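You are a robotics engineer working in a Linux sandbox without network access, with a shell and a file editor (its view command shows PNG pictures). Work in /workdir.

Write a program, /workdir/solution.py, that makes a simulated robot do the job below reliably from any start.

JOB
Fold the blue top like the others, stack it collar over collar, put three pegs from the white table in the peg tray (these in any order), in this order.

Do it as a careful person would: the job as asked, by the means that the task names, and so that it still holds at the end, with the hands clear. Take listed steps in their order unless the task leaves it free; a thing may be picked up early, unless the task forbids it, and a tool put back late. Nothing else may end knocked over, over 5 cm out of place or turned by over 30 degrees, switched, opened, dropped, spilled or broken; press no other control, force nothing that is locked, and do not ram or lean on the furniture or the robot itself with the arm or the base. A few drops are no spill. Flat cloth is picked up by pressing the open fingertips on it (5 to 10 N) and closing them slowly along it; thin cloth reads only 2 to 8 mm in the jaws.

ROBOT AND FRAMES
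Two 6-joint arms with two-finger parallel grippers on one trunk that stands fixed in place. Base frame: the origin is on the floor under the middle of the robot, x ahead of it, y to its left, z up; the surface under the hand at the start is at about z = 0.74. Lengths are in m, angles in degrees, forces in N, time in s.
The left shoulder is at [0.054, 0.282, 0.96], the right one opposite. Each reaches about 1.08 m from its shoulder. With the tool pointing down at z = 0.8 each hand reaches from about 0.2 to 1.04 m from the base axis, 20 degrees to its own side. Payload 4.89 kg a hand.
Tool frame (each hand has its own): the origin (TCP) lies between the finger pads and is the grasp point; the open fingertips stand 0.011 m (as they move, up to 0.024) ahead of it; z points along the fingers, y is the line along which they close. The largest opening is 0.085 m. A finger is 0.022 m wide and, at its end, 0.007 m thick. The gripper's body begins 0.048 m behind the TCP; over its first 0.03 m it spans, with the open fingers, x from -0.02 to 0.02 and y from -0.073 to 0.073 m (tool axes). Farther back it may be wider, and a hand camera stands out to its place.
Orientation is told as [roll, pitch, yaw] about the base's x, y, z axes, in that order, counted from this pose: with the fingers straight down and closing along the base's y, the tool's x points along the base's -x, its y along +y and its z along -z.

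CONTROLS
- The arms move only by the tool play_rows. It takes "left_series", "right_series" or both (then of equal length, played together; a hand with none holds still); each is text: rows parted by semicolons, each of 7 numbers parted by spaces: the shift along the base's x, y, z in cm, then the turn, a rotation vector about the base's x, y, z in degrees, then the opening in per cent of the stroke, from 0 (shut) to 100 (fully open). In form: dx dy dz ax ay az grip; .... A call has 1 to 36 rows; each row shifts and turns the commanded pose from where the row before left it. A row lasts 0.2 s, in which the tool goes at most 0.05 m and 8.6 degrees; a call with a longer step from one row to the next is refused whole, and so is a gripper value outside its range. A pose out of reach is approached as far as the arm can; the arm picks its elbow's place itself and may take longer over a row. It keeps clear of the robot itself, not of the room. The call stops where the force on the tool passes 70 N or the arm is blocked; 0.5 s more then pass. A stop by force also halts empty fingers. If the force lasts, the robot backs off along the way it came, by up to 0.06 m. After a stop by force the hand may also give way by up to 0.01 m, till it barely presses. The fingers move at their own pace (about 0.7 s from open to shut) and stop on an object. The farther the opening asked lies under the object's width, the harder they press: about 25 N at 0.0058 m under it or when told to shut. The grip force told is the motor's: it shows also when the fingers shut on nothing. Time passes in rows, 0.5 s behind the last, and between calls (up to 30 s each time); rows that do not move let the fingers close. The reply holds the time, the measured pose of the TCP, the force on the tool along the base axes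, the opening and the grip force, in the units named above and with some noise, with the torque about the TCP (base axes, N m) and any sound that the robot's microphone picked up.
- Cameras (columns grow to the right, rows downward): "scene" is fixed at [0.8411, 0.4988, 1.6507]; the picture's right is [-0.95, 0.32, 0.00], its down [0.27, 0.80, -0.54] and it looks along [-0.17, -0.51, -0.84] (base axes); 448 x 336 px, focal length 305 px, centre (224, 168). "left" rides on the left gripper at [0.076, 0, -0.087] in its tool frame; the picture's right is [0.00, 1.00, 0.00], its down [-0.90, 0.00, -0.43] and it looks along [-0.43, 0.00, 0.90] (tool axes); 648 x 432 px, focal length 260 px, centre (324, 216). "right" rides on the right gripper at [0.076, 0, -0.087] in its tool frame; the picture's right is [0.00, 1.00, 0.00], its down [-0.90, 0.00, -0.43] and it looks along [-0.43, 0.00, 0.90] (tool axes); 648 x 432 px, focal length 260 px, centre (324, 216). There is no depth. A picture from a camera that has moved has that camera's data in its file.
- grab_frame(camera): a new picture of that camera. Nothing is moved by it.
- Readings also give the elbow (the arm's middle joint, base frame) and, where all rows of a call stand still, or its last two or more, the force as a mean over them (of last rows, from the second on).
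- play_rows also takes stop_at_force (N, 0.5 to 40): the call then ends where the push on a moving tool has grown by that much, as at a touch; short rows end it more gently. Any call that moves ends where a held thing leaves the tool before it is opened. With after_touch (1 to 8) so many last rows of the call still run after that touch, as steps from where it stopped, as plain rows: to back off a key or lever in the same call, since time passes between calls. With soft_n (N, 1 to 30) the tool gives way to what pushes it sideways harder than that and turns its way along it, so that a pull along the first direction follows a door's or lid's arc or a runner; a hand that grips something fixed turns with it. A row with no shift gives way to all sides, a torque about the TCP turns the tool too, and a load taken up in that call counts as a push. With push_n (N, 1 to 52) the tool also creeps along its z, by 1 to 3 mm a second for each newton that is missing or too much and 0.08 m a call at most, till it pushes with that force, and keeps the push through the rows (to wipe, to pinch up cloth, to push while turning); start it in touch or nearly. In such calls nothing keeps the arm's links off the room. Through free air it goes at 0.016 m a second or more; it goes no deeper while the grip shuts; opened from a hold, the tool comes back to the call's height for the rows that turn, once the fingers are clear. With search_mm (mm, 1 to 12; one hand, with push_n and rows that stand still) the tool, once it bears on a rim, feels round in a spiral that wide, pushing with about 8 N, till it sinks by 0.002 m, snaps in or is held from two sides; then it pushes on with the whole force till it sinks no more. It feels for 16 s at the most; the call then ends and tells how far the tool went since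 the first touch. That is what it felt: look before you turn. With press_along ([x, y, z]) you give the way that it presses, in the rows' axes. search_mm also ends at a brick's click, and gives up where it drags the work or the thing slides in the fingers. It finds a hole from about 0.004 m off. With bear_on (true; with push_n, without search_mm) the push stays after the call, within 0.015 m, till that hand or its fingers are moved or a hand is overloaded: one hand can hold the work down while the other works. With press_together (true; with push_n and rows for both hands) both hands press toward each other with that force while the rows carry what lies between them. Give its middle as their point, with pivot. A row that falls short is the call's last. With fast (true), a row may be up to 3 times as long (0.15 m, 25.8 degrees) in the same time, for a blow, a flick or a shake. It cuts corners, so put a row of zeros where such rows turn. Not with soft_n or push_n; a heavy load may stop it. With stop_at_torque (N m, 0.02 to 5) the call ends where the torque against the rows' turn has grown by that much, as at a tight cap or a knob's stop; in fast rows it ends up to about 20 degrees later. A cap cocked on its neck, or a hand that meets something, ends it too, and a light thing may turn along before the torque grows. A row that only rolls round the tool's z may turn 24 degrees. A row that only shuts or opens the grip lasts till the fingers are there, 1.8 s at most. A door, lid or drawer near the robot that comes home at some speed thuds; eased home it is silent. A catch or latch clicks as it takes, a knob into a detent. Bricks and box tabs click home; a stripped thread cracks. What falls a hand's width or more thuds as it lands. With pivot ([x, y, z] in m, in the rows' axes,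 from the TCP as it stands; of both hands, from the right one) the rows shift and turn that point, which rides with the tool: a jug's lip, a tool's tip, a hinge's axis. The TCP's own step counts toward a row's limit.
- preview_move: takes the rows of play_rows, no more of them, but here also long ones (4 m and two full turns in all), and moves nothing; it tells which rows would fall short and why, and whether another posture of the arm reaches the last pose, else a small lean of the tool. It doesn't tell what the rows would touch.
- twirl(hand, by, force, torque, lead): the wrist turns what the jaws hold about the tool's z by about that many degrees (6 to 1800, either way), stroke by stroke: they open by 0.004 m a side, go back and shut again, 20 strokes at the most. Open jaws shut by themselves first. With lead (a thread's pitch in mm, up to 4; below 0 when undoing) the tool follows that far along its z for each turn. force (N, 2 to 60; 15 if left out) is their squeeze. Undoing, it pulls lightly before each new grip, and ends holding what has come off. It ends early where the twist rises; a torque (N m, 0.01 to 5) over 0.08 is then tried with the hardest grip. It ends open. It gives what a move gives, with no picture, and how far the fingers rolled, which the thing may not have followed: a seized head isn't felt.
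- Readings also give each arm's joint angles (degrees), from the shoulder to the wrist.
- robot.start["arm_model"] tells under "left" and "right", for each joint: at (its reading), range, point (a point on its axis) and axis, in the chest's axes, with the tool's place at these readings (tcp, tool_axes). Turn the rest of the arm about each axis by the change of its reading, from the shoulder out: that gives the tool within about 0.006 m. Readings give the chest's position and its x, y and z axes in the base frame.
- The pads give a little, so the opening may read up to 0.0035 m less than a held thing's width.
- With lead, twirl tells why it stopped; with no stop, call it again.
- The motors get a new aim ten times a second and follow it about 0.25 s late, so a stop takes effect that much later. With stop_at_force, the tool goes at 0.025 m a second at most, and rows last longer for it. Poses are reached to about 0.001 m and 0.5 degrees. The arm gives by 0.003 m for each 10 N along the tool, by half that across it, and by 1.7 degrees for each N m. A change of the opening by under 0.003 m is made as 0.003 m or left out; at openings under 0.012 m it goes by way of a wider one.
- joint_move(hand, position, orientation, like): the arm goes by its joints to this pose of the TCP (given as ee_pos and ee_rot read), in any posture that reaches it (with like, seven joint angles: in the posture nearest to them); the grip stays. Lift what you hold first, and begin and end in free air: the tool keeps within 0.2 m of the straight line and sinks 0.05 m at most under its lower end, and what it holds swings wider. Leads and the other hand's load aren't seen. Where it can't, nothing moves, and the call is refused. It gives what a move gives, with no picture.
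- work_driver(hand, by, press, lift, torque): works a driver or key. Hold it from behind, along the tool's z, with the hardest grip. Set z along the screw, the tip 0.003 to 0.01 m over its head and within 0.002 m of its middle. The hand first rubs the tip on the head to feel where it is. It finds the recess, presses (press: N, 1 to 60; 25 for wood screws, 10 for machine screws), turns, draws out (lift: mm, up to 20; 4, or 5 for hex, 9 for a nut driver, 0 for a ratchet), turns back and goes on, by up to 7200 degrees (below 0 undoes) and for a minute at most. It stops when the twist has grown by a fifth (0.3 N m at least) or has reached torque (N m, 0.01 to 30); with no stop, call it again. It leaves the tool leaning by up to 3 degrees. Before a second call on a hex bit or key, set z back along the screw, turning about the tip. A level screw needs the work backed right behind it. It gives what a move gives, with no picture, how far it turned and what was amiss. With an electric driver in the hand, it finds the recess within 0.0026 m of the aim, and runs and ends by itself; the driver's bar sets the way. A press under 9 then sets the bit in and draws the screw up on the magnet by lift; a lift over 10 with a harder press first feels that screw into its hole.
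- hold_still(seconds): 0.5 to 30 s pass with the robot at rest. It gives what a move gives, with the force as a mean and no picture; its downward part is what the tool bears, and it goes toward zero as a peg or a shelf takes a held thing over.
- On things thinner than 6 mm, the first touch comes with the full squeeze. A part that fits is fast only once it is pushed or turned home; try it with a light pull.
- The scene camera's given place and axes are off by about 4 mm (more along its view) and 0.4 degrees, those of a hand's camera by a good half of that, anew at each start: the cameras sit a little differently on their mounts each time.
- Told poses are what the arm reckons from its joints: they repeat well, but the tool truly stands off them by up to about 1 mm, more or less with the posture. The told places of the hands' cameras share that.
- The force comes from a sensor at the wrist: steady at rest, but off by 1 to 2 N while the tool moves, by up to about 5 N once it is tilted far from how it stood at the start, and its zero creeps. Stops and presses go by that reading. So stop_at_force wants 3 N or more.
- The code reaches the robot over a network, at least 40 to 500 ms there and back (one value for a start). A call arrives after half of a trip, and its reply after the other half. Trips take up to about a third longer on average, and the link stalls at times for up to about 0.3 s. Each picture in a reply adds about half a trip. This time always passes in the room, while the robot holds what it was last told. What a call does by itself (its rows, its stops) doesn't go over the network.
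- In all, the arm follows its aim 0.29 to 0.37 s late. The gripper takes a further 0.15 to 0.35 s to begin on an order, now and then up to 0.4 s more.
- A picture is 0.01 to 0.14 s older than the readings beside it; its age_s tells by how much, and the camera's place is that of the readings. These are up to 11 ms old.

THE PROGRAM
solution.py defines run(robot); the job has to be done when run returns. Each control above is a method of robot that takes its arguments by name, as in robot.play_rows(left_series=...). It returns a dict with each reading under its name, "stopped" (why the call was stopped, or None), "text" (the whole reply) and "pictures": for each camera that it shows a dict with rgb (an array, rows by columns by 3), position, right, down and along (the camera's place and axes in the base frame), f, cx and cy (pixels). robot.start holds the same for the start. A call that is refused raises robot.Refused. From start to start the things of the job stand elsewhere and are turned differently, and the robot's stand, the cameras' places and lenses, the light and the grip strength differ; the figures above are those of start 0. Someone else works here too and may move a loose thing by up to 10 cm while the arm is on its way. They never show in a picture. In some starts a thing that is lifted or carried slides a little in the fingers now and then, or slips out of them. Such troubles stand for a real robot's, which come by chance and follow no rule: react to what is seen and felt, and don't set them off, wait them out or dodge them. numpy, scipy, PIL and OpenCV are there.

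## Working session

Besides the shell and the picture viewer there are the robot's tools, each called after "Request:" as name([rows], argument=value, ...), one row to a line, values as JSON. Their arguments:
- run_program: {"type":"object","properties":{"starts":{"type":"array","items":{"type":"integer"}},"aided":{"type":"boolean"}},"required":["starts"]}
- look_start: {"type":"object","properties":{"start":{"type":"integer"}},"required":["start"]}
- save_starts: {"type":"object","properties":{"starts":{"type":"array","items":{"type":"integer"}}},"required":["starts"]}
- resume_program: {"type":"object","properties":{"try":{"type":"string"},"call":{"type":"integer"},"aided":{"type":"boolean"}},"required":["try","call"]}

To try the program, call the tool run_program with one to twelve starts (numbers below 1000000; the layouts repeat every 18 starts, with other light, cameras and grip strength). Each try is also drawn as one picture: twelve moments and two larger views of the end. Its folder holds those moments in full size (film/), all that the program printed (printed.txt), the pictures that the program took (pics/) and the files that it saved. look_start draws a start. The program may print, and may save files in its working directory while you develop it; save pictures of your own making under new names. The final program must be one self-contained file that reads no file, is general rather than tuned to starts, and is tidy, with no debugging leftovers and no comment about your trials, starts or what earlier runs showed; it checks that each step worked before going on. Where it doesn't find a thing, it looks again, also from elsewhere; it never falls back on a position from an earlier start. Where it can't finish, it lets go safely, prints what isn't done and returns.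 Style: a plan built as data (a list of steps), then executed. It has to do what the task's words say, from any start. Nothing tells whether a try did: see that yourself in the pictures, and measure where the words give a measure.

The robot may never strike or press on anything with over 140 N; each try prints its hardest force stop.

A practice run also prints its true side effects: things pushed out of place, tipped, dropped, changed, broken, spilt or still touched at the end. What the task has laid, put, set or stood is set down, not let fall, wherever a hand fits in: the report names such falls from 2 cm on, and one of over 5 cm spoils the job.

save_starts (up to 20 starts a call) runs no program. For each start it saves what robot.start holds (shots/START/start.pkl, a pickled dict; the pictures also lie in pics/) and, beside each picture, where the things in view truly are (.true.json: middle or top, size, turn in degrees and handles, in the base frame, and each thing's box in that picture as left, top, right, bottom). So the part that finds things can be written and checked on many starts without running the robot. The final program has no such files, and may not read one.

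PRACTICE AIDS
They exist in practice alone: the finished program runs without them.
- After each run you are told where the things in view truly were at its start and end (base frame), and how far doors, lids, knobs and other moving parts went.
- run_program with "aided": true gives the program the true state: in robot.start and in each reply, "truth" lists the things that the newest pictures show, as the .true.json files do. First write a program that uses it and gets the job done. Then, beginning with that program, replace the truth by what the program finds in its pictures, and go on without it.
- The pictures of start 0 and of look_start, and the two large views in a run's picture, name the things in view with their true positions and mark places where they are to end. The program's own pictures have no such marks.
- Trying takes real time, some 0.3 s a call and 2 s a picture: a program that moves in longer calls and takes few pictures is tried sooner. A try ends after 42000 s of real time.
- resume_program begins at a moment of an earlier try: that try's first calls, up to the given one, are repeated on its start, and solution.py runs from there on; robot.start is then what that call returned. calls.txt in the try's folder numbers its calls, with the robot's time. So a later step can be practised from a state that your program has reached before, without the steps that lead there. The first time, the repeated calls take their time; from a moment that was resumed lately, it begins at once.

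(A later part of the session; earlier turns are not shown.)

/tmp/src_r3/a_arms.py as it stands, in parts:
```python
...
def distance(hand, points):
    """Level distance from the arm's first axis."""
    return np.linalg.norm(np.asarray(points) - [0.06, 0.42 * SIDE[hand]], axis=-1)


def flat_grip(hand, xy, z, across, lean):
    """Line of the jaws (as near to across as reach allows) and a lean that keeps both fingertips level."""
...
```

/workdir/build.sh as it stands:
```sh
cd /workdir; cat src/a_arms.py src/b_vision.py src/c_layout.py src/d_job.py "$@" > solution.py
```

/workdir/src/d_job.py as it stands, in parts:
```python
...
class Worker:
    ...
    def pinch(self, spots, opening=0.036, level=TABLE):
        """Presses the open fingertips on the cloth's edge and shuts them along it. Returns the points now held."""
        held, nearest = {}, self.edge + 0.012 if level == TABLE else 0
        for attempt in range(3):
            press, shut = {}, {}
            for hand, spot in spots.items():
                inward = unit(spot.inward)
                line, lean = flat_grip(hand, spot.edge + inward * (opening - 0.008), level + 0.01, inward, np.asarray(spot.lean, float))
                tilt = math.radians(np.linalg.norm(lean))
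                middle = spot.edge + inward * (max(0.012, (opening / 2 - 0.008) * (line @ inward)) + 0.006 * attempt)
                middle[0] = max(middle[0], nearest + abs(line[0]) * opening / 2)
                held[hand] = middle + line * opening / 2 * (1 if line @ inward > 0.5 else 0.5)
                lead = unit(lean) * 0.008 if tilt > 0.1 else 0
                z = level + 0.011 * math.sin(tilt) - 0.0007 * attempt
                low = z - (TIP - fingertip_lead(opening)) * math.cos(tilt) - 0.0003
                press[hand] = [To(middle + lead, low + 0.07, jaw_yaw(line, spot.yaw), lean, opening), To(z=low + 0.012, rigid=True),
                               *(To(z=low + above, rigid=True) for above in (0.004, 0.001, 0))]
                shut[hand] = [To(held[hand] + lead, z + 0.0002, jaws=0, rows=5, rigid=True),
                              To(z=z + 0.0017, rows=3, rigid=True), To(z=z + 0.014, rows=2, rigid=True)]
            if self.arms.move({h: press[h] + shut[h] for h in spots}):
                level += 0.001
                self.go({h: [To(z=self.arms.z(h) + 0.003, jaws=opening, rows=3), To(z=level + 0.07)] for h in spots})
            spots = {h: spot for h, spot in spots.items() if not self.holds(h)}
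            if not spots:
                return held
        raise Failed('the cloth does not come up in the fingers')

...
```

```bash
cd /workdir; cat src/a_arms.py src/c_layout.py
```

```text
import math
from collections import Counter
from dataclasses import dataclass

import cv2
import numpy as np
from scipy import ndimage
from scipy.optimize import minimize
from scipy.spatial.transform import Rotation

HANDS = ('left', 'right')
SIDE = {'left': 1.0, 'right': -1.0}
TABLE = 0.74            # height of the table top
TABLE_SIZE = np.array([0.72, 1.5])
BASKET_SIZE, BASKET_RIM = np.array([0.34, 0.27]), TABLE + 0.055
TRAY_SIZE, TRAY_RIM = np.array([0.12, 0.10]), TABLE + 0.04
FOLDED_SIZE, PILE_TOP = np.array([0.244, 0.215]), TABLE + 0.041
PEGS = 3
STROKE = 0.085          # largest opening of the jaws
TIP = 0.024             # shut fingertips ahead of the TCP
LEAST_SPAN, EASY_SPAN, FULL_SPAN = 0.17, 0.8, 0.811   # shoulder to wrist; the stretched arm makes 0.817
DOWN = np.diag([-1.0, 1.0, -1.0])
X, Y = np.array([1.0, 0.0]), np.array([0.0, 1.0])


def unit(v):
    v = np.asarray(v, float)
    return v / np.linalg.norm(v)


def angle(v):
    return math.degrees(math.atan2(v[1], v[0]))


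def direction(degrees):
    return np.array([math.cos(math.radians(degrees)), math.sin(math.radians(degrees))])


def normal(v):
    """v turned a quarter turn anticlockwise."""
    return np.array([-v[1], v[0]])


def wrap(degrees, period=360):
    return (degrees + period / 2) % period - period / 2


def other(hand):
    return 'right' if hand == 'left' else 'left'


def rotation(yaw, lean):
    """Tool axes for a yaw and a lean (the level way the fingers point, times degrees)."""
    swing = Rotation.from_rotvec([lean[1], -lean[0], 0], degrees=True)
    return (swing * Rotation.from_euler('z', yaw, degrees=True)).as_matrix() @ DOWN


def heading(hand, p):
    """Way of the arm's plane when its wrist stands over p."""
    d = np.array([p[0] - 0.06, p[1] - 0.42 * SIDE[hand]])
    return angle(d) + SIDE[hand] * math.degrees(math.asin(min(1.0, 0.134 / np.linalg.norm(d))))


def span(hand, tip, lean):
    """Shoulder-to-wrist distance that a fingertip place and lean need."""
    z = rotation(0, lean)[:, 2]
    wrist = np.asarray(tip) - (0.242 + TIP) * z
    ahead = direction(heading(hand, wrist))
    joint = wrist - 0.1 * unit(np.cross(z, np.append(normal(ahead), 0)))
    return math.hypot((joint[:2] - [0.06, 0.42 * SIDE[hand]]) @ ahead, joint[2] - 0.96)


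def most_lean(z):
    """Largest lean that keeps the camera and the wrist off the table with the fingertips at height z."""
    return np.interp(z - TABLE, [0.0, 0.02, 0.15], [36, 42, 70])


def lean_to_reach(hand, tip, lean=(0, 0), way=None):
    """The given lean, changed along way (by default outward) until the arm is neither too stretched nor too bent at tip."""
    way = direction(heading(hand, tip)) if way is None else way
    lean = np.asarray(lean, float)
    while span(hand, tip, lean) > EASY_SPAN and np.linalg.norm(lean + way) <= most_lean(tip[2]):
        lean = lean + way
    while span(hand, tip, lean) < LEAST_SPAN and np.linalg.norm(lean - way) <= most_lean(tip[2]):
        lean = lean - way
    return lean


def reaches(hand, xy, z):
    return span(hand, [*xy, z], direction(heading(hand, xy)) * most_lean(z)) < FULL_SPAN


def pulled_in(hand, xy, z, way):
    """xy, moved along way as far as it takes to bring it within reach."""
    return next((xy + way * s for s in np.arange(0, 0.4, 0.005) if reaches(hand, xy + way * s, z)), xy)


def upright_at(hand, xy, z):
    """xy, moved back towards the shoulder until the hand can stand upright there."""
    xy, back = np.asarray(xy, float), direction(heading(hand, xy))
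    while span(hand, [*xy, z], (0, 0)) > EASY_SPAN:
        xy = xy - 0.01 * back
    return xy


def distance(hand, points):
    """Level distance from the arm's first axis."""
    return np.linalg.norm(np.asarray(points) - [0.06, 0.42 * SIDE[hand]], axis=-1)


def flat_grip(hand, xy, z, across, lean):
    """Line of the jaws (as near to across as reach allows) and a lean that keeps both fingertips level."""
    options = []
    for turn in range(-90, 91, 10):
        line = direction(angle(across) + turn)
        way = normal(line) * np.sign(normal(line) @ direction(heading(hand, xy)))
        tilt = lean_to_reach(hand, [*xy, z], way * (way @ lean), way)
        needed = span(hand, [*xy, z], tilt)
        short = max(0.0, needed - EASY_SPAN, LEAST_SPAN - needed)
        options.append((3000 * short + abs(turn) + np.linalg.norm(tilt - lean), line, tilt))
    return min(options, key=lambda option: option[0])[1:]


def fingertip_lead(opening):
    """How far the fingertips stand ahead of the TCP."""
    return 0.011 + 0.93 * (math.sqrt(0.0571 ** 2 - (opening / 2 - 0.005) ** 2) - 0.043)


def jaw_yaw(across, near):
    """Of the two yaws that close the jaws along across, the one nearer to near."""
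    return near + wrap(angle(across) - 90 - near, 180)


@dataclass
class To:
    """A waypoint of the shut fingertips; what is left out stays as it was."""
    xy: object = None
    z: float = None
    yaw: float = None
    lean: object = None     # the arm leans farther outward where reach calls for it
    jaws: float = None
    rows: int = 1
    step: float = 0.047
    rigid: bool = False     # no lean is added


class Arms:
    """Turns waypoints into rows and keeps the newest readings."""

    def __init__(self, robot):
        self.robot = robot
        self.reading = dict(robot.start)
        self.aim = {h: self.measured(h, self.width(h)) for h in HANDS}
        self.lean = {h: (0.0, 0.0) for h in HANDS}

    def width(self, hand):
        return self.reading[hand + '_grip_width']

    def force(self, hand):
        return np.array(self.reading[hand + '_force'], float)

    def xy(self, hand):
        return self.aim[hand][:2].copy()

    def z(self, hand):
        return self.aim[hand][2]

    def yaw(self, hand):
        return self.aim[hand][3]

    def measured(self, hand, jaws):
        """Pose from the readings: fingertips x, y, z, yaw, lean x, lean y, opening."""
        turn = Rotation.from_euler('xyz', self.reading[hand + '_ee_rot'], degrees=True).as_matrix()
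        z = -turn[:, 2]
        tip = np.array(self.reading[hand + '_ee_pos']) + TIP * z
        lean = z[:2] / max(np.linalg.norm(z[:2]), 1e-9) * math.degrees(math.acos(np.clip(-z[2], -1, 1)))
        spin = (rotation(0, lean) @ DOWN).T @ turn
        ahead = heading(hand, tip)
        return np.array([*tip, ahead + wrap(angle(spin[:, 0]) - ahead), *lean, jaws])

    def resolve(self, hand, before, to):
        pose = before.copy()
        for index, value in ((slice(0, 2), to.xy), (2, to.z), (3, to.yaw), (6, to.jaws)):
            if value is not None:
                pose[index] = value
        if to.lean is not None:
            self.lean[hand] = to.lean
        pose[4:6] = self.lean[hand] if to.rigid else lean_to_reach(hand, pose[:3], self.lean[hand])
        return pose

    @staticmethod
    def row(a, b):
        ra, rb = rotation(a[3], a[4:6]), rotation(b[3], b[4:6])
        shift = b[:3] - a[:3] - TIP * (rb[:, 2] - ra[:, 2])
        turn = Rotation.from_matrix(rb @ ra.T).as_rotvec(degrees=True)
        return np.array([*shift * 100, *turn, np.clip(b[6] / STROKE * 100, 0, 100)])

    def move(self, ways, **options):
        """Plays {hand: [To, ...]}, the hands in step. Returns why it stopped early, or None."""
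        poses = {h: [self.aim[h]] for h in ways}
        for i in range(max(map(len, ways.values()))):
            tos = {h: w[i] if i < len(w) else To() for h, w in ways.items()}
            ends = {h: (poses[h][-1], self.resolve(h, poses[h][-1], tos[h])) for h in ways}
            count = max(t.rows for t in tos.values())
            for h, (a, b) in ends.items():
                parts = np.linspace(a, b, 7)
                rows = np.array([self.row(p, q) for p, q in zip(parts, parts[1:])]) * 6
                count = max(count, math.ceil(np.linalg.norm(rows[:, :3], axis=1).max() / 100 / tos[h].step),
                            math.ceil(np.linalg.norm(rows[:, 3:6], axis=1).max() / 8.3))
            for h, (a, b) in ends.items():
                poses[h] += list(np.linspace(a, b, count + 1)[1:])
        total = len(next(iter(poses.values()))) - 1
        for first in range(0, total, 36):
            parts = {h: p[first:first + 37] for h, p in poses.items()}
            series = {h + '_series': '; '.join(' '.join('%.4f' % v for v in self.row(a, b)) for a, b in zip(p, p[1:]))
                      for h, p in parts.items()}
            try:
                reply = self.robot.play_rows(**series, **options)
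            except self.robot.Refused as refusal:
                return str(refusal)
            self.reading.update(reply)
            stopped = reply['stopped']
            for h, p in parts.items():
                now = self.measured(h, p[-1][6])
                off = self.row(now, p[-1])
                astray = np.linalg.norm(off[:3]) > 1.2 or np.linalg.norm(off[3:6]) > 4
                self.aim[h] = now if reply['stopped'] or astray else p[-1]
                if astray and not stopped:
                    stopped = 'the %s hand fell short' % h
            if stopped:
                return stopped
        return None

    def picture(self, camera):
        reply = self.robot.grab_frame(camera=camera)
        self.reading.update(reply)
        return dict(reply['pictures'][camera], jaws_open=self.width(camera) > 0.075)


# ---------------------------------------------------------------- the top's pattern and the room it needs

# Half of the flat top's outline: distance below the tips of the collar, distance from the middle.
NECK, SHOULDER, CUFF_TOP, CUFF_LOW = (0.0, 0.056), (0.049, 0.153), (0.13, 0.272), (0.212, 0.2)
ARMPIT, HEM = (0.199, 0.173), (0.478, 0.17)
HALF = np.array([(HEM[0], 0.0), HEM, ARMPIT, CUFF_LOW, CUFF_TOP, (0.082, 0.215), SHOULDER, (0.016, 0.072), NECK, (0.014, 0.0)])


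def half(side, points=HALF):
    """Those points on the given side of the pattern, ordered anticlockwise."""
    return (np.asarray(points) * [1, side])[::int(side)]


WHOLE = np.vstack([half(1), half(-1)[1:]])
FLANK = np.vstack([[(0.36, HEM[1])], HALF[2:]])
BELOW_SHOULDERS = np.vstack([half(-1, HALF[:6]), half(1, HALF[1:6])])


def cells_of(corners):
    """Cells of GRID inside a polygon."""
    pixels = np.round((np.asarray(corners) - GRID[0, 0]) / CELL)[:, ::-1].astype('i4')
    return cv2.fillPoly(np.zeros(GRID.shape[:2], 'u1'), [pixels], 1) > 0


def footprint(frame, size):
    return cells_of(frame.at(*rectangle(size).T))


def swept(*polygons):
    """Cells of GRID that a thing covers on its straight way between these places."""
    return cells_of(cv2.convexHull(np.vstack(polygons).astype('f4'))[:, 0])


def clearance(taken):
    """Distance of each cell of GRID from the taken ones."""
    return cv2.distanceTransform((~taken).astype('u1'), cv2.DIST_L2, 5) * CELL


def nearest_cell(allowed, point):
    cells = GRID[allowed].astype(float)
    return cells[np.linalg.norm(cells - point, axis=1).argmin()] if len(cells) else None


def folding_place(edge, pile, taken):
    """Frame for the flat top, collar towards the robot: left of the pile, clear of what is taken, in reach of both hands."""
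    free = clearance(taken)
    outline = along_outline(WHOLE, 0.03)[0]
    necks = np.mgrid[0.3:0.8:0.01, pile.origin[1] + 0.25:0.8:0.01].reshape(2, -1).T
    options = []
    for turn in range(-20, 21, 5):
        def spots(points):
            return necks[:, None] + Frame((0, 0), turn).at(*np.asarray(points).T)

        far = np.max([distance(h, spots(half(SIDE[h], [(0.458, 0.148), (0.42, 0.05), (0.14, -0.04)]))).max(1) for h in HANDS], axis=0)
        cramped = np.maximum(0, 0.29 - spots([(0, -0.148), (0, 0.148)])[..., 0].min(1))
        cramped += np.maximum(0, 0.3 - distance('left', spots([(0.04, 0.08)]))[:, 0])
        cramped += np.maximum(0, 0.28 - np.linalg.norm(spots([(0, -0.148)])[:, 0] - [0.06, 0.28], axis=1))
        overhang = np.maximum(0, edge + 0.025 - spots([(0.02, -0.08), (0.02, 0.08), (0.1, -0.272), (0.1, 0.272)])[..., 0].min(1))
        crowded = np.maximum(0, 0.03 - sample(free, spots(outline)).min(1))
        cost = (np.maximum(far, 0.9) + 4 * np.maximum(0, far - 1.05) + 2 * overhang + 10 * (cramped + crowded)
                + 0.001 * abs(turn) + 0.02 * np.linalg.norm(necks - [edge + 0.06, pile.origin[1]], axis=1))
        options.append((cost.min(), Frame(necks[cost.argmin()], turn)))
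    return min(options, key=lambda option: option[0])[1]


def spreading_place(edge, taken):
    """Frame, square to the table, of the line on which the held edge of the top is laid while it is spread."""
    x = max(edge + 0.03, 0.35)
    things = GRID[taken & (GRID[..., 0] < x + 0.42)]
    return Frame((x, np.max(things[:, 1] + np.where(things[:, 0] < x + 0.12, 0.28, 0.21), initial=0.0)), 0)
```

```bash
cd /workdir; cat src/b_vision.py; cat dev/harness.py dev/r4.py dev/fake.py dev/m2.py
```

```text
# ---------------------------------------------------------------- seeing

class Frame:
    """A place and a turn on the table: u is its first axis, v lies to the left of it."""

    def __init__(self, origin, turn):
        self.origin, self.turn = np.asarray(origin, float), turn
        self.u = direction(turn)
        self.v = normal(self.u)

    def at(self, a, b):
        return self.origin + np.multiply.outer(a, self.u) + np.multiply.outer(b, self.v)

    def local(self, points):
        return (np.asarray(points) - self.origin) @ np.array([self.u, self.v]).T

    def outside(self, points, size):
        """Distance of points from a rectangle of this size round the origin, negative within."""
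        beyond = np.abs(self.local(points)) - np.asarray(size) / 2
        return np.linalg.norm(np.maximum(beyond, 0), axis=-1) + np.minimum(beyond.max(-1), 0)


def rectangle(size):
    """Closed anticlockwise outline."""
    return np.array([(1, -1), (1, 1), (-1, 1), (-1, -1), (1, -1)]) * np.asarray(size) / 2


def along_outline(corners, spacing=0.008):
    """Evenly spread points of an outline, and the way to the left at each."""
    ends = np.asarray(corners, float)
    parts = [np.linspace(a, b, max(2, int(np.linalg.norm(b - a) / spacing)), endpoint=False) for a, b in zip(ends, ends[1:])]
    points = np.vstack(parts)
    return points, np.array([unit(normal(d)) for d in np.gradient(points, axis=0)])


CELL = 0.002
GRID = np.stack(np.meshgrid(np.arange(0.1, 1.45, CELL), np.arange(-1.0, 1.4, CELL), indexing='ij'), -1).astype('f4')

# Half of the open gripper as a hand's camera sees it, in focal lengths from the picture's centre.
GRIPPER = np.array([(-2.0, 1.2), (-1.25, 0.66), (-0.96, 0.44), (-0.68, 0.42), (-0.49, 0.16), (-0.42, 0.125),
                    (-0.305, 0.14), (-0.305, 0.29), (-0.41, 0.52), (-0.42, 0.66)])


def sample(image, points):
    """Values of an image on GRID at points of the table."""
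    cells = np.moveaxis((np.asarray(points) - GRID[0, 0]) / CELL, -1, 0)
    return ndimage.map_coordinates(image, cells, order=1, mode='nearest')


def unhidden(picture):
    """Pixels of a hand's picture that its gripper leaves free."""
    outline = np.vstack([GRIPPER, GRIPPER[::-1] * [-1, 1]])
    if not picture.get('jaws_open', True):
        outline = cv2.convexHull(outline.astype('f4'))[:, 0]
    outline = outline * picture['f'] + [picture['cx'], picture['cy']]
    return cv2.fillPoly(np.ones(picture['rgb'].shape[:2], 'f4'), [outline.astype('i4')], 0)


def top_view(picture, z):
    """The white-balanced picture laid on the level plane at height z, and where it is in view."""
    axes = np.array([picture['right'], picture['down'], picture['along']])
    rays = GRID @ axes[:, :2].T.astype('f4') + (axes @ ([0, 0, z] - np.asarray(picture['position']))).astype('f4')
    pixels = picture['f'] * rays[..., :2] / np.maximum(rays[..., 2:], 1e-3) + [picture['cx'] - 0.5, picture['cy'] - 0.5]
    pixels = pixels.astype('f4')
    rgb = cv2.GaussianBlur(picture['rgb'].astype('f4'), (0, 0), 0.7)
    some = rgb[::4, ::4].reshape(-1, 3)
    order = np.argsort(some.sum(1))
    white = np.median(some[order[int(0.6 * len(order)):int(0.9 * len(order))]], axis=0)
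    seen = cv2.remap(unhidden(picture), pixels, None, cv2.INTER_LINEAR) > 0.99
    return cv2.remap(rgb / white, pixels, None, cv2.INTER_LINEAR), seen


def excess(a, b):
    return (a - b) / (a + b + 0.1)


# For each colour a measure that is about 0 on the table and about 1 on the thing.
def blue(r, g, b):
    return np.minimum(excess(b, r), 3 * excess(b, g) + 0.25) / 0.31


def yellow(r, g, b):
    return np.minimum(excess(g, b) / 0.44, (0.2 - np.abs(excess(r, g) - 0.04)) / 0.12)


def green(r, g, b):
    return np.minimum(excess(g, r) / 0.35, excess(g, b) / 0.27)


def orange(r, g, b):
    return np.minimum(excess(r, g) / 0.22, excess(r, b) / 0.5)


def colour_map(pictures, colour, z):
    """How far each cell of GRID has the colour (0 to 1), the nearest camera counting most, and where it was seen."""
    total, weight = np.zeros(GRID.shape[:2]), np.zeros(GRID.shape[:2])
    for picture in pictures:
        rgb, seen = top_view(picture, z)
        level = colour(*cv2.split(rgb))
        strong = seen & (level > 0.55)
        if strong.sum() > 1500:
            around = seen & ~strong & (cv2.blur(strong.astype('f4'), (25, 25)) > 0.01)
            low, high = np.median(level[around]), np.median(level[strong])
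            level = (level - low) / (high - low)
        trust = seen / (0.1 ** 2 + ((GRID - picture['position'][:2]) ** 2).sum(-1)) ** 2
        total += trust * np.clip(level, -2, 1)
        weight += trust
    return total / np.maximum(weight, 1e-9), weight > 0


class Shape:
    """Silhouette of the largest patch of a colour on a level plane."""

    def __init__(self, pictures, colour, z, within=True):
        level, self.seen = colour_map(pictures, colour, z)
        labels, _ = ndimage.label((level > 0.4) & within)
        patch = (labels == 1 + np.argmax(np.bincount(labels.ravel(), minlength=2)[1:])).astype('u1')
        rims = cv2.findContours(patch, cv2.RETR_EXTERNAL, cv2.CHAIN_APPROX_NONE)[0]
        filled = cv2.drawContours(patch, rims, -1, 1, cv2.FILLED)
        self.mask = filled > 0
        self.points = GRID[self.mask].astype(float)
        self.area = len(self.points) * CELL ** 2
        self.marks = GRID[self.mask & (level < -0.4)]
        self.rim = rims[0][:, 0, ::-1] * CELL + GRID[0, 0] if rims else np.zeros((0, 2))
        self.depth = (cv2.distanceTransform(filled, cv2.DIST_L2, 5) - cv2.distanceTransform(1 - filled, cv2.DIST_L2, 5)) * CELL

    def inside(self, points):
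        """Distance from the outline, positive within."""
        return sample(self.depth, np.atleast_2d(points))

    def whole(self):
        """Whether all of the outline was in view."""
        return self.area > 0 and self.seen[self.depth > -0.006].all()

    def extreme(self, way, near=None, radius=0.05):
        """The point of the outline (within radius of near) that stands out farthest along way."""
        rim = self.rim
        if near is not None:
            distance = np.linalg.norm(rim - near, axis=1)
            rim = rim[distance < max(radius, distance.min() + 0.02)]
        score = rim @ unit(way)
        best = rim[score > score.max() - 0.003]
        return best[np.argmin(np.linalg.norm(best - best.mean(0), axis=1))]

    def inward(self, point):
        """The way into the shape from a point of its outline."""
        return unit(self.points[np.linalg.norm(self.points - point, axis=1) < 0.035].mean(0) - point)

    def fit(self, outline, turns):
        """Best place for an outline that has the shape to its left: (frame, share of it that fits)."""
        points, inward = along_outline(outline)
        middle = points.mean(0)
        probes = np.vstack([points + 0.008 * inward, points - 0.008 * inward]) - middle
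        wanted = np.repeat([0.008, -0.008], len(points))

        def misses(turn, places):
            return np.abs(self.inside(places[:, None] + Frame((0, 0), turn).at(*probes.T)) - wanted)

        def cost(turn, places):
            return np.minimum(misses(turn, places), 0.025).mean(1)

        low, high = self.rim.min(0), self.rim.max(0) + 0.001
        places = np.mgrid[low[0]:high[0]:0.016, low[1]:high[1]:0.016].reshape(2, -1).T
        coarse = []
        for turn in turns:
            costs = cost(turn, places)
            coarse.append((costs.min(), turn, *places[costs.argmin()]))
        frame = polish(cost, [c[1:] for c in sorted(coarse)[:3]])
        share = (misses(frame.turn, frame.origin[None]) < 0.012).mean()
        return Frame(frame.at(*-middle), frame.turn), share

    def box(self, along):
        """Frame of the smallest rectangle round the shape, its first axis nearest to along, and its size."""
        corners = cv2.boxPoints(cv2.minAreaRect(self.rim.astype('f4')))
        turn = angle(along) + wrap(angle(corners[1] - corners[0]) - angle(along), 90)
        local = Frame((0, 0), turn).local(self.points)
        low, high = np.percentile(local, [1, 99], axis=0)
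        return Frame(Frame((0, 0), turn).at(*(low + high) / 2), turn), (high - low) / 0.98


def polish(cost, guesses):
    """The frame of least cost(turn, places) near the guesses (turn, x, y)."""
    fits = [minimize(lambda q: cost(q[0] * 300, q[None, 1:])[0], [turn / 300, x, y], method='Nelder-Mead',
                     options={'initial_simplex': [turn / 300, x, y] + np.eye(4, 3) * 0.006, 'xatol': 3e-4, 'fatol': 1})
            for turn, x, y in guesses]
    best = min(fits, key=lambda f: f.fun).x
    return Frame(best[1:], best[0] * 300)


def find_table(pictures, things):
    """The table's near edge (x) and left end (y): the straight edges that enclose the given points."""
    low, high = np.min(things, axis=0), np.max(things, axis=0)
    views = [top_view(picture, TABLE) for picture in pictures]
    found = []
    for axis in (0, 1):
        places, across = (GRID[:, 0, 0], GRID[0, :, 1]) if axis == 0 else (GRID[0, :, 1], GRID[:, 0, 0])
        first, last = (low[1], high[1]) if axis == 0 else (found[0], found[0] + TABLE_SIZE[0])
        band = (across > first) & (across < last)
        strength = np.zeros(len(places))
        for rgb, seen in views:
            rgb, seen = np.moveaxis(rgb, axis, 0)[:, band], np.moveaxis(seen, axis, 0)[:, band]
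            steps = np.abs(cv2.blur(np.roll(rgb, 2, 0) - np.roll(rgb, -2, 0), (15, 1))).sum(-1)
            valid = np.roll(seen, 3, 0) & np.roll(seen, -3, 0)
            rows = valid.sum(1) > 60
            line = np.nanmedian(np.where(valid, steps, np.nan)[rows], axis=1)
            strength[rows] = np.maximum(strength[rows], np.log1p(line / 0.03))
        score = np.sqrt(strength) + np.sqrt(np.interp(places + TABLE_SIZE[axis], places, strength))
        score[(places > low[axis] - 0.04) | (places + TABLE_SIZE[axis] < high[axis] + 0.1)] = -1
        found.append(float(places[score.argmax()]))
    return found[0], found[1] + TABLE_SIZE[1]


def find_basket(pictures, near):
    """Frame of the basket, from the bright line of its rim, or None; u runs along its long side."""
    points, inward = along_outline(rectangle(BASKET_SIZE), 0.02)
    straight = (np.abs(points) < BASKET_SIZE / 2 - 0.035).any(1)
    points, inward = points[straight], inward[straight] * 0.008
    views = [top_view(picture, BASKET_RIM) for picture in pictures]
    greys = [np.where(seen, np.log(rgb.mean(-1) + 0.05), np.nan) for rgb, seen in views]

    def cost(turn, places):
        spots = [places[:, None] + Frame((0, 0), turn).at(*(points + k * inward).T) for k in (0, 1, -1)]
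        steps = [on - beside for on, *sides in ([sample(grey, s) for s in spots] for grey in greys) for beside in sides]
        return -np.tanh(np.nan_to_num(steps) / 0.05).mean((0, 2))

    places = near + np.mgrid[-0.12:0.121:0.005, -0.12:0.121:0.005].reshape(2, -1).T
    coarse = []
    for turn in range(-90, 90, 3):
        costs = cost(turn, places)
        coarse.append((costs.min(), turn, *places[costs.argmin()]))
    frame = polish(cost, [c[1:] for c in sorted(coarse)[:4]])
    return frame if cost(frame.turn, frame.origin[None])[0] < -0.45 else None


def find_pile(pictures, within, rough=False):
    """Frame of the pile, u pointing to the end with the collar, or None."""
    top = Shape(pictures, yellow, PILE_TOP - 0.006, within)
    if top.area < 0.4 * FOLDED_SIZE.prod() or not (rough or top.whole()):
        return None
    outline = rectangle(FOLDED_SIZE - 0.016)
    frame, _ = top.fit(outline, range(-90, 90, 10))
    rgb, seen = top_view(min(pictures, key=lambda p: np.linalg.norm(p['position'][:2] - frame.origin)), PILE_TOP)
    grey = cv2.GaussianBlur(rgb.mean(-1), (0, 0), 1)
    seams = np.where(seen & (top.depth > 0.018), cv2.GaussianBlur(grey, (0, 0), 4) / np.maximum(grey, 0.01), 1)
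    a, b = np.mgrid[0.03:0.1:CELL, -0.04:0.04:CELL]
    turn = max(frame.turn + np.arange(4) * 90, key=lambda t: sample(seams, Frame(frame.origin, t).at(a, b)).max(0).mean())
    return top.fit(outline, [wrap(turn)])[0]


def find_tray(pictures, within, rough=False):
    """Frame of the peg tray, u along its long side, or None."""
    tray = Shape(pictures, green, TRAY_RIM - 0.002, within)
    if tray.area < 0.25 * TRAY_SIZE.prod() or not (rough or tray.whole()):
        return None
    return tray.fit(rectangle(TRAY_SIZE), range(-90, 90, 10))[0]


def find_pegs(pictures, ground, within, least=0.4):
    """Frames of the pegs that lie within the given cells, u along their length."""
    level, _ = colour_map(pictures, orange, ground + 0.011)
    mask = (level > least) & within
    labels, count = ndimage.label(cv2.dilate(mask.astype('u1'), np.ones((5, 5))))
    pegs = []
    for label in range(1, count + 1):
        points = GRID[mask & (labels == label)].astype(float)
        if len(points) < 60:
            continue
        turn = angle(np.linalg.svd(points - points.mean(0), full_matrices=False)[2][0])
        low, high = np.percentile(Frame((0, 0), turn).local(points), [2, 98], axis=0)
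        if 0.045 < (high - low)[0] < 0.105 and 0.008 < (high - low)[1] < 0.045:
            pegs.append(Frame(Frame((0, 0), turn).at(*(low + high) / 2), turn))
    return pegs


# ================================================================ development harness
import time, traceback
PILES = [(.88,-.52),(.72,-.38),(.55,.03),(.57,-.22),(.65,.03),(.95,-.20),(.49,.03),(.52,-.09),(.62,-.14),(.57,-.10),(.59,.05),(.89,-.30),(.72,-.06),(.69,.01),(.97,-.25),(.63,.03),(.74,-.25),(.95,-.20)]
BASKETS = [(.90,.33),(.55,.42),(.52,.72),(.48,.48),(.59,.79),(.74,.41),(.55,.64),(.50,.69),(.56,.58),(.71,.57),(.55,.68),(.81,.39),(.62,.74),(.67,.69),(.98,.38),(.52,.88),(.61,.43),(.83,.54)]
DEV = {'log': None, 'step': '', 't0': 0, 'n': 0, 'calls': 0}
def say(*a): print(*a, file=DEV['log'], flush=True)
def r3(v): return np.round(np.asarray(v, float), 3).tolist()
def fr(f): return None if f is None else (r3(f.origin), round(float(f.turn), 1))
_move, _picture, _cloth = Arms.move, Arms.picture, Worker.cloth
def move(self, ways, **kw):
    st = _move(self, ways, **kw); r = self.reading
    say('   mv t=%.1f wall=%.0f' % (r['t'], time.time() - DEV['t0']), *['| %s %s F%s w%.4f' % (h[0], r3(self.aim[h][:3]) + np.round(self.aim[h][3:6]).tolist(), r[h+'_force'], self.width(h)) for h in ways], ('STOP ' + st[:260]) if st else '')
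    return st
def picture(self, camera):
    p = _picture(self, camera); DEV['n'] += 1
    say('   pic', DEV['n'], camera, DEV['step'])
    if DEV.get('keep', True):
        import pickle
        with open('mypics.pkl', 'ab') as f: pickle.dump(dict({k: v for k, v in p.items() if k != 'rgb'}, step=DEV['step'], jpg=cv2.imencode('.jpg', p['rgb'], [cv2.IMWRITE_JPEG_QUALITY, 93])[1].tobytes()), f)
    return p
def cloth(self, pictures, z=TABLE + 0.005):
    top = _cloth(self, pictures, z)
    t = [t for t in self.arms.reading.get('truth') or [] if t['name'] == 'blue pyjama top']
    say('   see', DEV['step'], 'n', len(pictures), 'z %.3f area %.3f marks %d whole %s' % (z, top.area, len(top.marks), top.whole()), t and {k: t[0].get(k) for k in ('centre', 'corners', 'own_corners', 'neck', 'lies_open', 'top_z')},
        [(t['centre'], t['yaw']) for t in self.arms.reading.get('truth') or [] if t['name'] == 'folded pyjama top'])
    return top
Arms.move, Arms.picture, Worker.cloth = move, picture, cloth
def layout_of(job):
    return int(np.argmin([np.linalg.norm(job.pile.origin - p) + 0.3 * np.linalg.norm(job.basket.origin - b) for p, b in zip(PILES, BASKETS)]))
def begin(robot):
    DEV.update(log=open('log.txt', 'w'), t0=time.time(), n=0)
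    return Job(robot)
def attempt(job, name, action, tries=1):
    """Returns False if it failed for good."""
    for i in range(tries):
        DEV['step'] = name; say('STEP', name)
        try:
            c = action(job)
            say('DONE', name, c or '', fr(job.frame), None if job.size is None else r3(job.size)); return True
        except Failed as f:
            say('FAILED', name, f)
            job.let_go(job.line.at(0.2, 0) if job.line else np.array([0.6, 0.0]))
        except Exception:
            say('Trace', traceback.format_exc()); return False
    return False
Job.dev_note = lambda self, *a: say('   note', *[r3(x) if isinstance(x, (float, np.ndarray)) else x for x in a])
Job.dev_hang = lambda self: None

NAMES = 'two short open foot bow low drag_z'.split()
VARIANTS = {
    1: (1, .045, .065, .01, 1.3, 0, 0),
    5: (1, .04, .06, .01, 1.3, 0, 0),
    11: (1, .048, .07, .0, 1.3, 0, 0),
    17: (1, .045, .065, .02, 1.5, 0, 0),
    6: (1, .048, .065, .01, 1.3, 0, 0),
    10: (1, .04, .055, .0, 1.15, 0, 0),
    12: (1, .055, .075, .02, 1.5, 0, 0),
    16: (1, .045, .06, .01, 1.5, 0, 0),
    0: (0, .045, 0, 0, 0, .85, .90),
    14: (0, .045, 0, 0, 0, .83, .88),
    7: (0, .048, 0, 0, 0, .82, .86),
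    15: (0, .048, 0, 0, 0, .86, .92)}
def edges(job): say('   note edges', r3([e[0] for e in job.stack_edges()]))
def rule_tug(job):
    edges(job)
    short, edge, way = max(job.stack_edges(), key=lambda e: e[0])
    if short < 0.014: raise Failed('no tug needed')
    job.tug(edge, way, short + 0.006); c = job.see_stack(); edges(job); return c
def twice(name):
    def step(job):
        c = getattr(Job, name)(job)
        if c: say('AGAIN', c); c = getattr(Job, name)(job)
        return c
    return step
def run(robot):
    job = begin(robot)
    if not attempt(job, 'survey', Job.survey, 2): return
    k = layout_of(job); K.update(zip(NAMES, VARIANTS.get(k, VARIANTS[1])))
    say('LAYOUT', k, list(K.values()), 'edge', r3([job.edge, job.end]), 'pile', fr(job.pile), 'tray', fr(job.tray), 'place', fr(job.place), 'line', fr(job.line), 'spot', job.tray_spot)
    attempt(job, 'park_pegs', Job.park_pegs, 4); attempt(job, 'make_room', Job.make_room, 2)
    late = lambda s: time.time() - DEV['t0'] > s
    go = lambda name: not late(8500) and attempt(job, name, twice(name) if name in ('fold_hems', 'fold_sleeves') else getattr(Job, name))
    for i in range(4):
        if all(go(n) for n in 'take_corner take_opposite_corner take_sleeves lay_by_sleeves lay_by_hem'.split()): break
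        if late(3500) or i == 3: return
    for n in ['fold_hems', 'fold_sleeves', 'fold_in_half', 'carry_onto_pile' if K['two'] else 'pull_onto_pile']:
        if not go(n): return
    for f in (rule_tug, rule_tug):
        if late(7200) or not attempt(job, 'tug', f): break

# ---- dry run: the cloth stays in the basket, its pictures are made up
DEV['keep'] = False
Job.dev_note = lambda self, *a: (say('   note', *a), DEV.update(back=a[-1]) if a[0] == 'strip' else None)
def fake_shape(poly):
    global colour_map
    keep = colour_map
    colour_map = lambda *a: (cells_of(poly).astype(float), np.ones(GRID.shape[:2], bool))
    try: return Shape([], blue, TABLE)
    finally: colour_map = keep
def fake_cloth(self, pictures, z=TABLE + 0.005):
    s, (x, y), A = DEV['step'], self.lane(), self.arms; W = WHOLE.copy()
    if s == 'take_corner' and z > TABLE + 0.03: return _cloth(self, pictures, z)
    if s == 'take_corner': P = np.array([[0, -0.06], [0.07, 0.05], [0.06, 0.2], [-0.1, 0.2], [-0.06, 0.03]]) + [x, y]
    elif s == 'take_opposite_corner':
        h = A.xy('right'); P = np.array([[0.01, 0.38], [0.08, 0.3], [0.08, 0.03], [-0.02, 0.03], [-0.02, 0.23], [-0.08, 0.31]]) + h
    elif s == 'take_sleeves': P = Frame(A.xy('left') + [0.27, -0.088], 219).at(*W[W[:, 1] > -0.1].T)
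    elif s == 'lay_by_sleeves': P = Frame(self.line.at(-0.05, 0), 0).at(*(W * [0.85, 0.92]).T)
    elif s == 'lay_by_hem': P = self.place.at(*W.T)
    elif s == 'fold_hems':
        W[:, 1] = np.clip(W[:, 1], -np.interp(W[:, 0], [0.2, 0.22, 0.48], [0.3, 0.17, 0.1]), np.interp(W[:, 0], [0.2, 0.22, 0.48], [0.3, 0.17, 0.1])); P = self.frame.at(*W.T)
    elif s == 'fold_sleeves': W[:, 1] = np.clip(W[:, 1], -0.105, 0.105); P = self.frame.at(*W.T)
    elif s == 'fold_in_half' and self.edge > 0.63 and not DEV.get('drawn') and not DEV.update(drawn=1): W[:, 1] = np.clip(W[:, 1], -0.105, 0.105); W[:, 0] = np.maximum(W[:, 0], 0.1); P = self.frame.at(*W.T)
    elif s == 'fold_in_half': P = self.frame.at(*(rectangle((0.237, 0.21)) + [0.36 - DEV['back'], 0]).T)
    elif s == 'square_up':
        DEV['k'] = DEV.get('k', 0) + 1; P = self.pile.at(*(rectangle((0.237, 0.21)) + [(0.02, 0), (-0.02, 0), (0, -0.02), (0, 0)][min(DEV['k'] - 1, 3)]).T)
    elif s == 'pull_onto_pile': P = self.pile.at(*(rectangle((0.237, 0.21)) + [0, 0.02]).T)
    elif s == 'half_H': P = self.frame.at(*(rectangle((0.237, 0.21)) + [0.12, 0]).T)
    elif s == 'turn_over' and not self.stacked: P = Frame((A.xy('right')[0], A.xy('right')[1]), 0).at(*rectangle((0.237, 0.21)).T)
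    else: P = self.pile.at(*rectangle((0.237, 0.21)).T)
    return fake_shape(P)
_holds = Worker.holds
def fake_holds(self, hand):
    return self.arms.aim[hand][6] < 0.012 if DEV['step'] in CLOTH_STEPS else _holds(self, hand)
def fake_move(self, ways, **kw):
    if DEV['step'] == 'take_corner' and 'left' in ways:
        for to in ways['left']:
            if to.z is not None and TABLE + 0.02 < to.z < TABLE + 0.032: to.z += 0.1
    return move(self, ways, **kw)
Worker.cloth, Worker.holds, Arms.move = fake_cloth, fake_holds, fake_move
CLOTH_STEPS = 'take_corner take_opposite_corner take_sleeves lay_by_sleeves lay_by_hem fold_hems fold_sleeves fold_in_half pull_onto_pile square_up tug carry_onto_pile'.split()
def run(robot):
    job = begin(robot)
    if not attempt(job, 'survey', Job.survey, 2): return
    say('LAYOUT', layout_of(job), 'edge', r3([job.edge, job.end]), 'pile', fr(job.pile), 'tray', fr(job.tray), 'place', fr(job.place), 'line', fr(job.line), 'spot', job.tray_spot)
    attempt(job, 'park_pegs', Job.park_pegs, 4); attempt(job, 'make_room', Job.make_room, 2)
    for name in CLOTH_STEPS[:7]: attempt(job, name, getattr(Job, name))
    top, frame = job.top, job.frame
    attempt(job, 'fold_in_half', Job.fold_in_half); attempt(job, 'pull_onto_pile', Job.pull_onto_pile); attempt(job, 'square_up', Job.square_up)
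    job.stacked = False
    for name in ('put_back', 'fill_tray', 'withdraw'): attempt(job, name, getattr(Job, name), 3)
"""Offline driver: table things drawn from the truth, pegs and boxes follow the hands."""
import sys, os, importlib; sys.path.insert(0,'/workdir/dev'); sys.path.insert(0,'/workdir')
from mock import *; from truth import truth; import solution as S
TAB=[(.60,.69),(.35,.74),(.2,1.09),(.25,.94),(.3,1.14),(.55,.84),(.2,1.09),(.2,1.09),(.3,.99),(.35,1.04),(.25,1.09),(.6,.79),(.35,1.04),(.35,1.14),(.65,.84),(.3,1.19),(.4,.9),(.55,.84)]
class M2(Mock):
    def __init__(s,i):
        super().__init__(i,None); T=truth(i); F=lambda t,d=0:S.Frame(t['centre'][:2],t['yaw']+d)
        s.e,s.end=TAB[i]; s.pegs=[F(t,90) for t in T['peg']]; s.pegs=[p for k,p in enumerate(s.pegs) if all(np.linalg.norm(p.origin-q.origin)>0.01 for q in s.pegs[:k])]
        s.tray=F(T['peg tray'][0] if 'peg tray' in T else T['pot'][0] if 0 else dict(centre={6:(.37,-.28),7:(.35,-.34),8:(.4,-.42),11:(.74,-.53)}[i],yaw=20)); s.basket=F(T['wash basket'][0]) if 'wash basket' in T else S.Frame(S.BASKETS[i],8); s.pile=F(T['folded pyjama top'][0],90) if 'folded pyjama top' in T else S.Frame(S.PILES[i],0); s.held={}; s.start.pop('truth'); s.s.pop('truth',None)
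    def play_rows(s,**kw):
        hs=[h for h in base.SIDE if h+'_series' in kw]; P={h:s.P[h] for h in hs}
        for h in hs:
            p,R=P[h]
            for r in np.array([[float(x) for x in r.split()] for r in kw[h+'_series'].split(';')]):
                q=p+r[:3]/100; R=Rot.from_rotvec(r[3:6],degrees=True).as_matrix()@R; tip=q+0.024*R[:,2]; w=r[6]*0.00085; yaw=S.angle(R[:,1]); p=q
                if h in s.held:
                    f,loc,d,ww=s.held[h]; f.__init__(S.Frame(tip[:2],yaw).at(*loc),yaw+d)
                    if w>ww: del s.held[h]
                elif w<0.012 and tip[2]<0.79:
                    for f,size,ww in [(g,(0,0),0.019) for g in s.pegs]+[(s.tray,S.TRAY_SIZE,0.004),(s.basket,S.BASKET_SIZE,0.005)]:
                        if w<ww and abs(f.outside(tip[:2],size))<0.015 and (ww>0.01 or tip[2]>0.755): s.held[h]=(f,S.Frame(tip[:2],yaw).local(f.origin),f.turn-yaw,ww); break
                if h=='left' and (tip[1]>s.end+0.11-0.07): print('   WALL',tip.round(3))
        r=super().play_rows(**kw)
        for h in hs:
            if h in s.held: s.s[h+'_grip_width']=s.held[h][3]
            elif s.s[h+'_grip_width']<=0.003 and 'fake_shape' in dir(S): s.s[h+'_grip_width']=0.0
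        return dict(s.s)
    def grab_frame(s,camera):
        pic=dict(s.start['pictures'][camera]); p,R=s.P[camera]; pic.update(position=p+R@[0.076,0,-0.087],right=R[:,1],down=R@[-0.903,0,-0.43],along=R@[-0.43,0,0.903])
        im=np.full((432,648,3),120,'u1'); box=lambda f,size:f.at(*S.rectangle(size).T)
        L=[(box(S.Frame([s.e+.36,s.end-.75],0),S.TABLE_SIZE),.74,(200,200,200)),(box(s.basket,S.BASKET_SIZE),.795,(235,235,235)),(box(s.basket,S.BASKET_SIZE-.014),.795,(180,180,180)),(box(s.basket,(.2,.16)),.78,(70,140,200)),
           (box(s.pile,S.FOLDED_SIZE-.016),.775,(200,180,50)),(box(S.Frame(s.pile.at(.07,0),s.pile.turn),(.006,.08)),.781,(140,126,35)),(box(s.tray,S.TRAY_SIZE),.778,(50,130,65))]+[(box(g,(.076,.02)),.751,(210,120,50)) for g in s.pegs]
        for poly,z,col in L:
            u,v,d=base.project(pic,np.c_[poly,np.full(len(poly),z)])
            if d.min()>0.02: cv2.fillPoly(im,[np.int32(np.c_[u,v]*8-4)],col,cv2.LINE_AA,3)
            elif z==.74:
                X=S.GRID[::3,::3][S.cells_of(poly)[::3,::3]]; u,v,d=base.project(pic,np.c_[X,np.full(len(X),z)]); k=(d>0.05)&(abs(u)<3000)&(abs(v)<3000); cv2.fillPoly(im,[cv2.convexHull(np.int32(np.c_[u,v][k]*8-4))],col,cv2.LINE_AA,3)
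        pic['rgb']=im; return dict(s.s,pictures={camera:pic})
os.makedirs('/tmp/mk',exist_ok=True)
for i in map(int,sys.argv[1:]):
    os.makedirs(f'/tmp/mk/{i}',exist_ok=True); os.chdir(f'/tmp/mk/{i}')
    m=M2(i); import builtins; keep=builtins.print
    import mock; mock.print=lambda *a: keep('   ',S.DEV['step'],*a); print=mock.print
    S.run(m); txt=open('log.txt').read().splitlines(); keep(i,'t',round(m.s['t']),'pics',S.DEV['n'])
    for l in txt:
        if l.startswith(('FAILED','LAYOUT')) or (l.startswith('DONE') and not l.split(None,2)[2].startswith(('None','(['))): keep('  ',l)
    if 'Trace' in '\n'.join(txt): t='\n'.join(txt); keep(t[t.index('Trace'):][:1500])
```

```bash
cd /workdir; python3 - <<'E'
import re
p='src/d_job.py'; s=open(p).read()
old="""                line, lean = flat_grip(hand, spot.edge + inward * (opening - 0.008), level + 0.01, inward, np.asarray(spot.lean, float))
"""
new="""                farthest = max(spot.edge + np.outer([opening / 2 - 0.016, opening - 0.008], inward), key=lambda p: distance(hand, p))
                line, lean = flat_grip(hand, farthest, level + 0.005, inward, np.asarray(spot.lean, float))
"""
assert old in s
open(p,'w').write(s.replace(old,new))
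E
sh build.sh dev/harness.py dev/fake.py dev/r4.py; (timeout 550 python3 dev/m2.py 1 5 11 17 0 14 > /tmp/m_a.txt 2>&1 &) ; timeout 550 python3 dev/m2.py 6 10 12 16 7 15 > /tmp/m_b.txt 2>&1; sleep 5; cut -c1-200 /tmp/m_a.txt /tmp/m_b.txt
```

```text
6 t 205 pics 29
   LAYOUT 6 [0.096, 0.07, 0.048, 0.065, 0.01, 1.3, 0, 0, 1] edge [0.2, 1.09] pile ([0.495, 0.033], 4.1) tray ([0.37, -0.28], 19.8) place ([0.39, 0.473], -20.0) line ([0.35, 0.426], 0.0) spot None
   FAILED tug no tug needed
    lay_by_hem    BAD call 32 {'near': (np.float64(0.032), 'upper', 'cam', 12, array([0.43, 0.64, 1.24]), array([0.32, 0.35, 1.24]))}
10 t 188 pics 28
   LAYOUT 10 [0.096, 0.07, 0.04, 0.055, 0.0, 1.15, 0, 0, 1] edge [0.25, 1.09] pile ([0.589, 0.047], -16.8) tray ([0.333, -0.184], 86.4) place ([0.38, 0.497], -20.0) line ([0.35, 0.404], 0.0) spot None
   FAILED tug no tug needed
12 t 190 pics 28
   LAYOUT 12 [0.096, 0.07, 0.055, 0.075, 0.02, 1.5, 0, 0, 1] edge [0.35, 1.04] pile ([0.718, -0.057], -12.9) tray ([0.455, -0.045], 58.5) place ([0.38, 0.363], -15.0) line ([0.38, 0.312], 0.0) spot No
   FAILED tug no tug needed
16 t 204 pics 30
   LAYOUT 16 [0.096, 0.07, 0.045, 0.06, 0.01, 1.5, 0, 0, 1] edge [0.4, 0.9] pile ([0.744, -0.254], 7.0) tray ([0.782, -0.466], 14.1) place ([0.42, 0.116], -5.0) line ([0.43, 0.084], 0.0) spot None
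   FAILED tug no tug needed
7 t 223 pics 31
   LAYOUT 7 [0.096, 0.07, 0.048, 0, 0, 0, 0.82, 0.86, 0] edge [0.2, 1.09] pile ([0.517, -0.089], -8.0) tray ([0.35, -0.34], 19.6) place ([0.39, 0.371], -20.0) line ([0.35, 0.322], 0.0) spot None
   FAILED tug no tug needed
15 t 203 pics 29
   LAYOUT 15 [0.096, 0.07, 0.048, 0, 0, 0, 0.86, 0.92, 0] edge [0.3, 1.19] pile ([0.626, 0.034], -0.9) tray ([0.447, -0.194], -42.9) place ([0.38, 0.454], -15.0) line ([0.35, 0.36], 0.0) spot None
   FAILED tug no tug needed
```

```bash
sleep 20; cut -c1-200 /tmp/m_a.txt; pgrep -f m2.py
```

```text
1 t 208 pics 29
   LAYOUT 1 [0.096, 0.07, 0.045, 0.065, 0.01, 1.3, 0, 0, 1] edge [0.35, 0.74] pile ([0.72, -0.38], -20.9) tray ([0.45, -0.461], 56.5) place ([0.39, -0.02], 0.0) line ([0.38, 0.0], 0.0) spot None
   FAILED tug no tug needed
5 t 206 pics 30
   LAYOUT 5 [0.096, 0.07, 0.04, 0.06, 0.01, 1.3, 0, 0, 1] edge [0.55, 0.84] pile ([0.948, -0.205], 1.9) tray ([0.752, -0.551], 62.2) place ([0.56, 0.115], 0.0) line ([0.58, 0.122], 0.0) spot None
   FAILED tug no tug needed
11 t 222 pics 31
   LAYOUT 11 [0.096, 0.07, 0.048, 0.07, 0.0, 1.3, 0, 0, 1] edge [0.6, 0.79] pile ([0.887, -0.299], 0.9) tray ([0.74, -0.529], -50.4) place ([0.6, 0.101], -5.0) line ([0.63, 0.028], 0.0) spot None
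   FAILED tug no tug needed
17 t 204 pics 30
   LAYOUT 17 [0.096, 0.07, 0.045, 0.065, 0.02, 1.5, 0, 0, 1] edge [0.55, 0.84] pile ([0.95, -0.195], -9.9) tray ([0.74, -0.513], 14.7) place ([0.57, 0.195], -10.0) line ([0.58, 0.15], 0.0) spot None
   FAILED tug no tug needed
0 t 237 pics 33
   LAYOUT 0 [0.096, 0.07, 0.045, 0, 0, 0, 0.85, 0.9, 0] edge [0.6, 0.69] pile ([0.88, -0.52], -0.0) tray ([0.789, -0.216], 38.3) place ([0.61, 0.0], 0.0) line ([0.63, 0.0], 0.0) spot [ 0.67799997 -0.3
   FAILED tug no tug needed
14 t 221 pics 33
   LAYOUT 14 [0.096, 0.07, 0.045, 0, 0, 0, 0.83, 0.88, 0] edge [0.65, 0.84] pile ([0.973, -0.248], 8.1) tray ([0.739, -0.497], -74.0) place ([0.59, 0.082], 0.0) line ([0.68, 0.094], 0.0) spot None
   FAILED tug no tug needed
```

```bash
cd /workdir; sh build.sh dev/harness.py dev/r4.py; python3 -c "import solution" && rm -rf /tmp/src_r4 && cp -r src /tmp/src_r4
```

```text
(no output)
```

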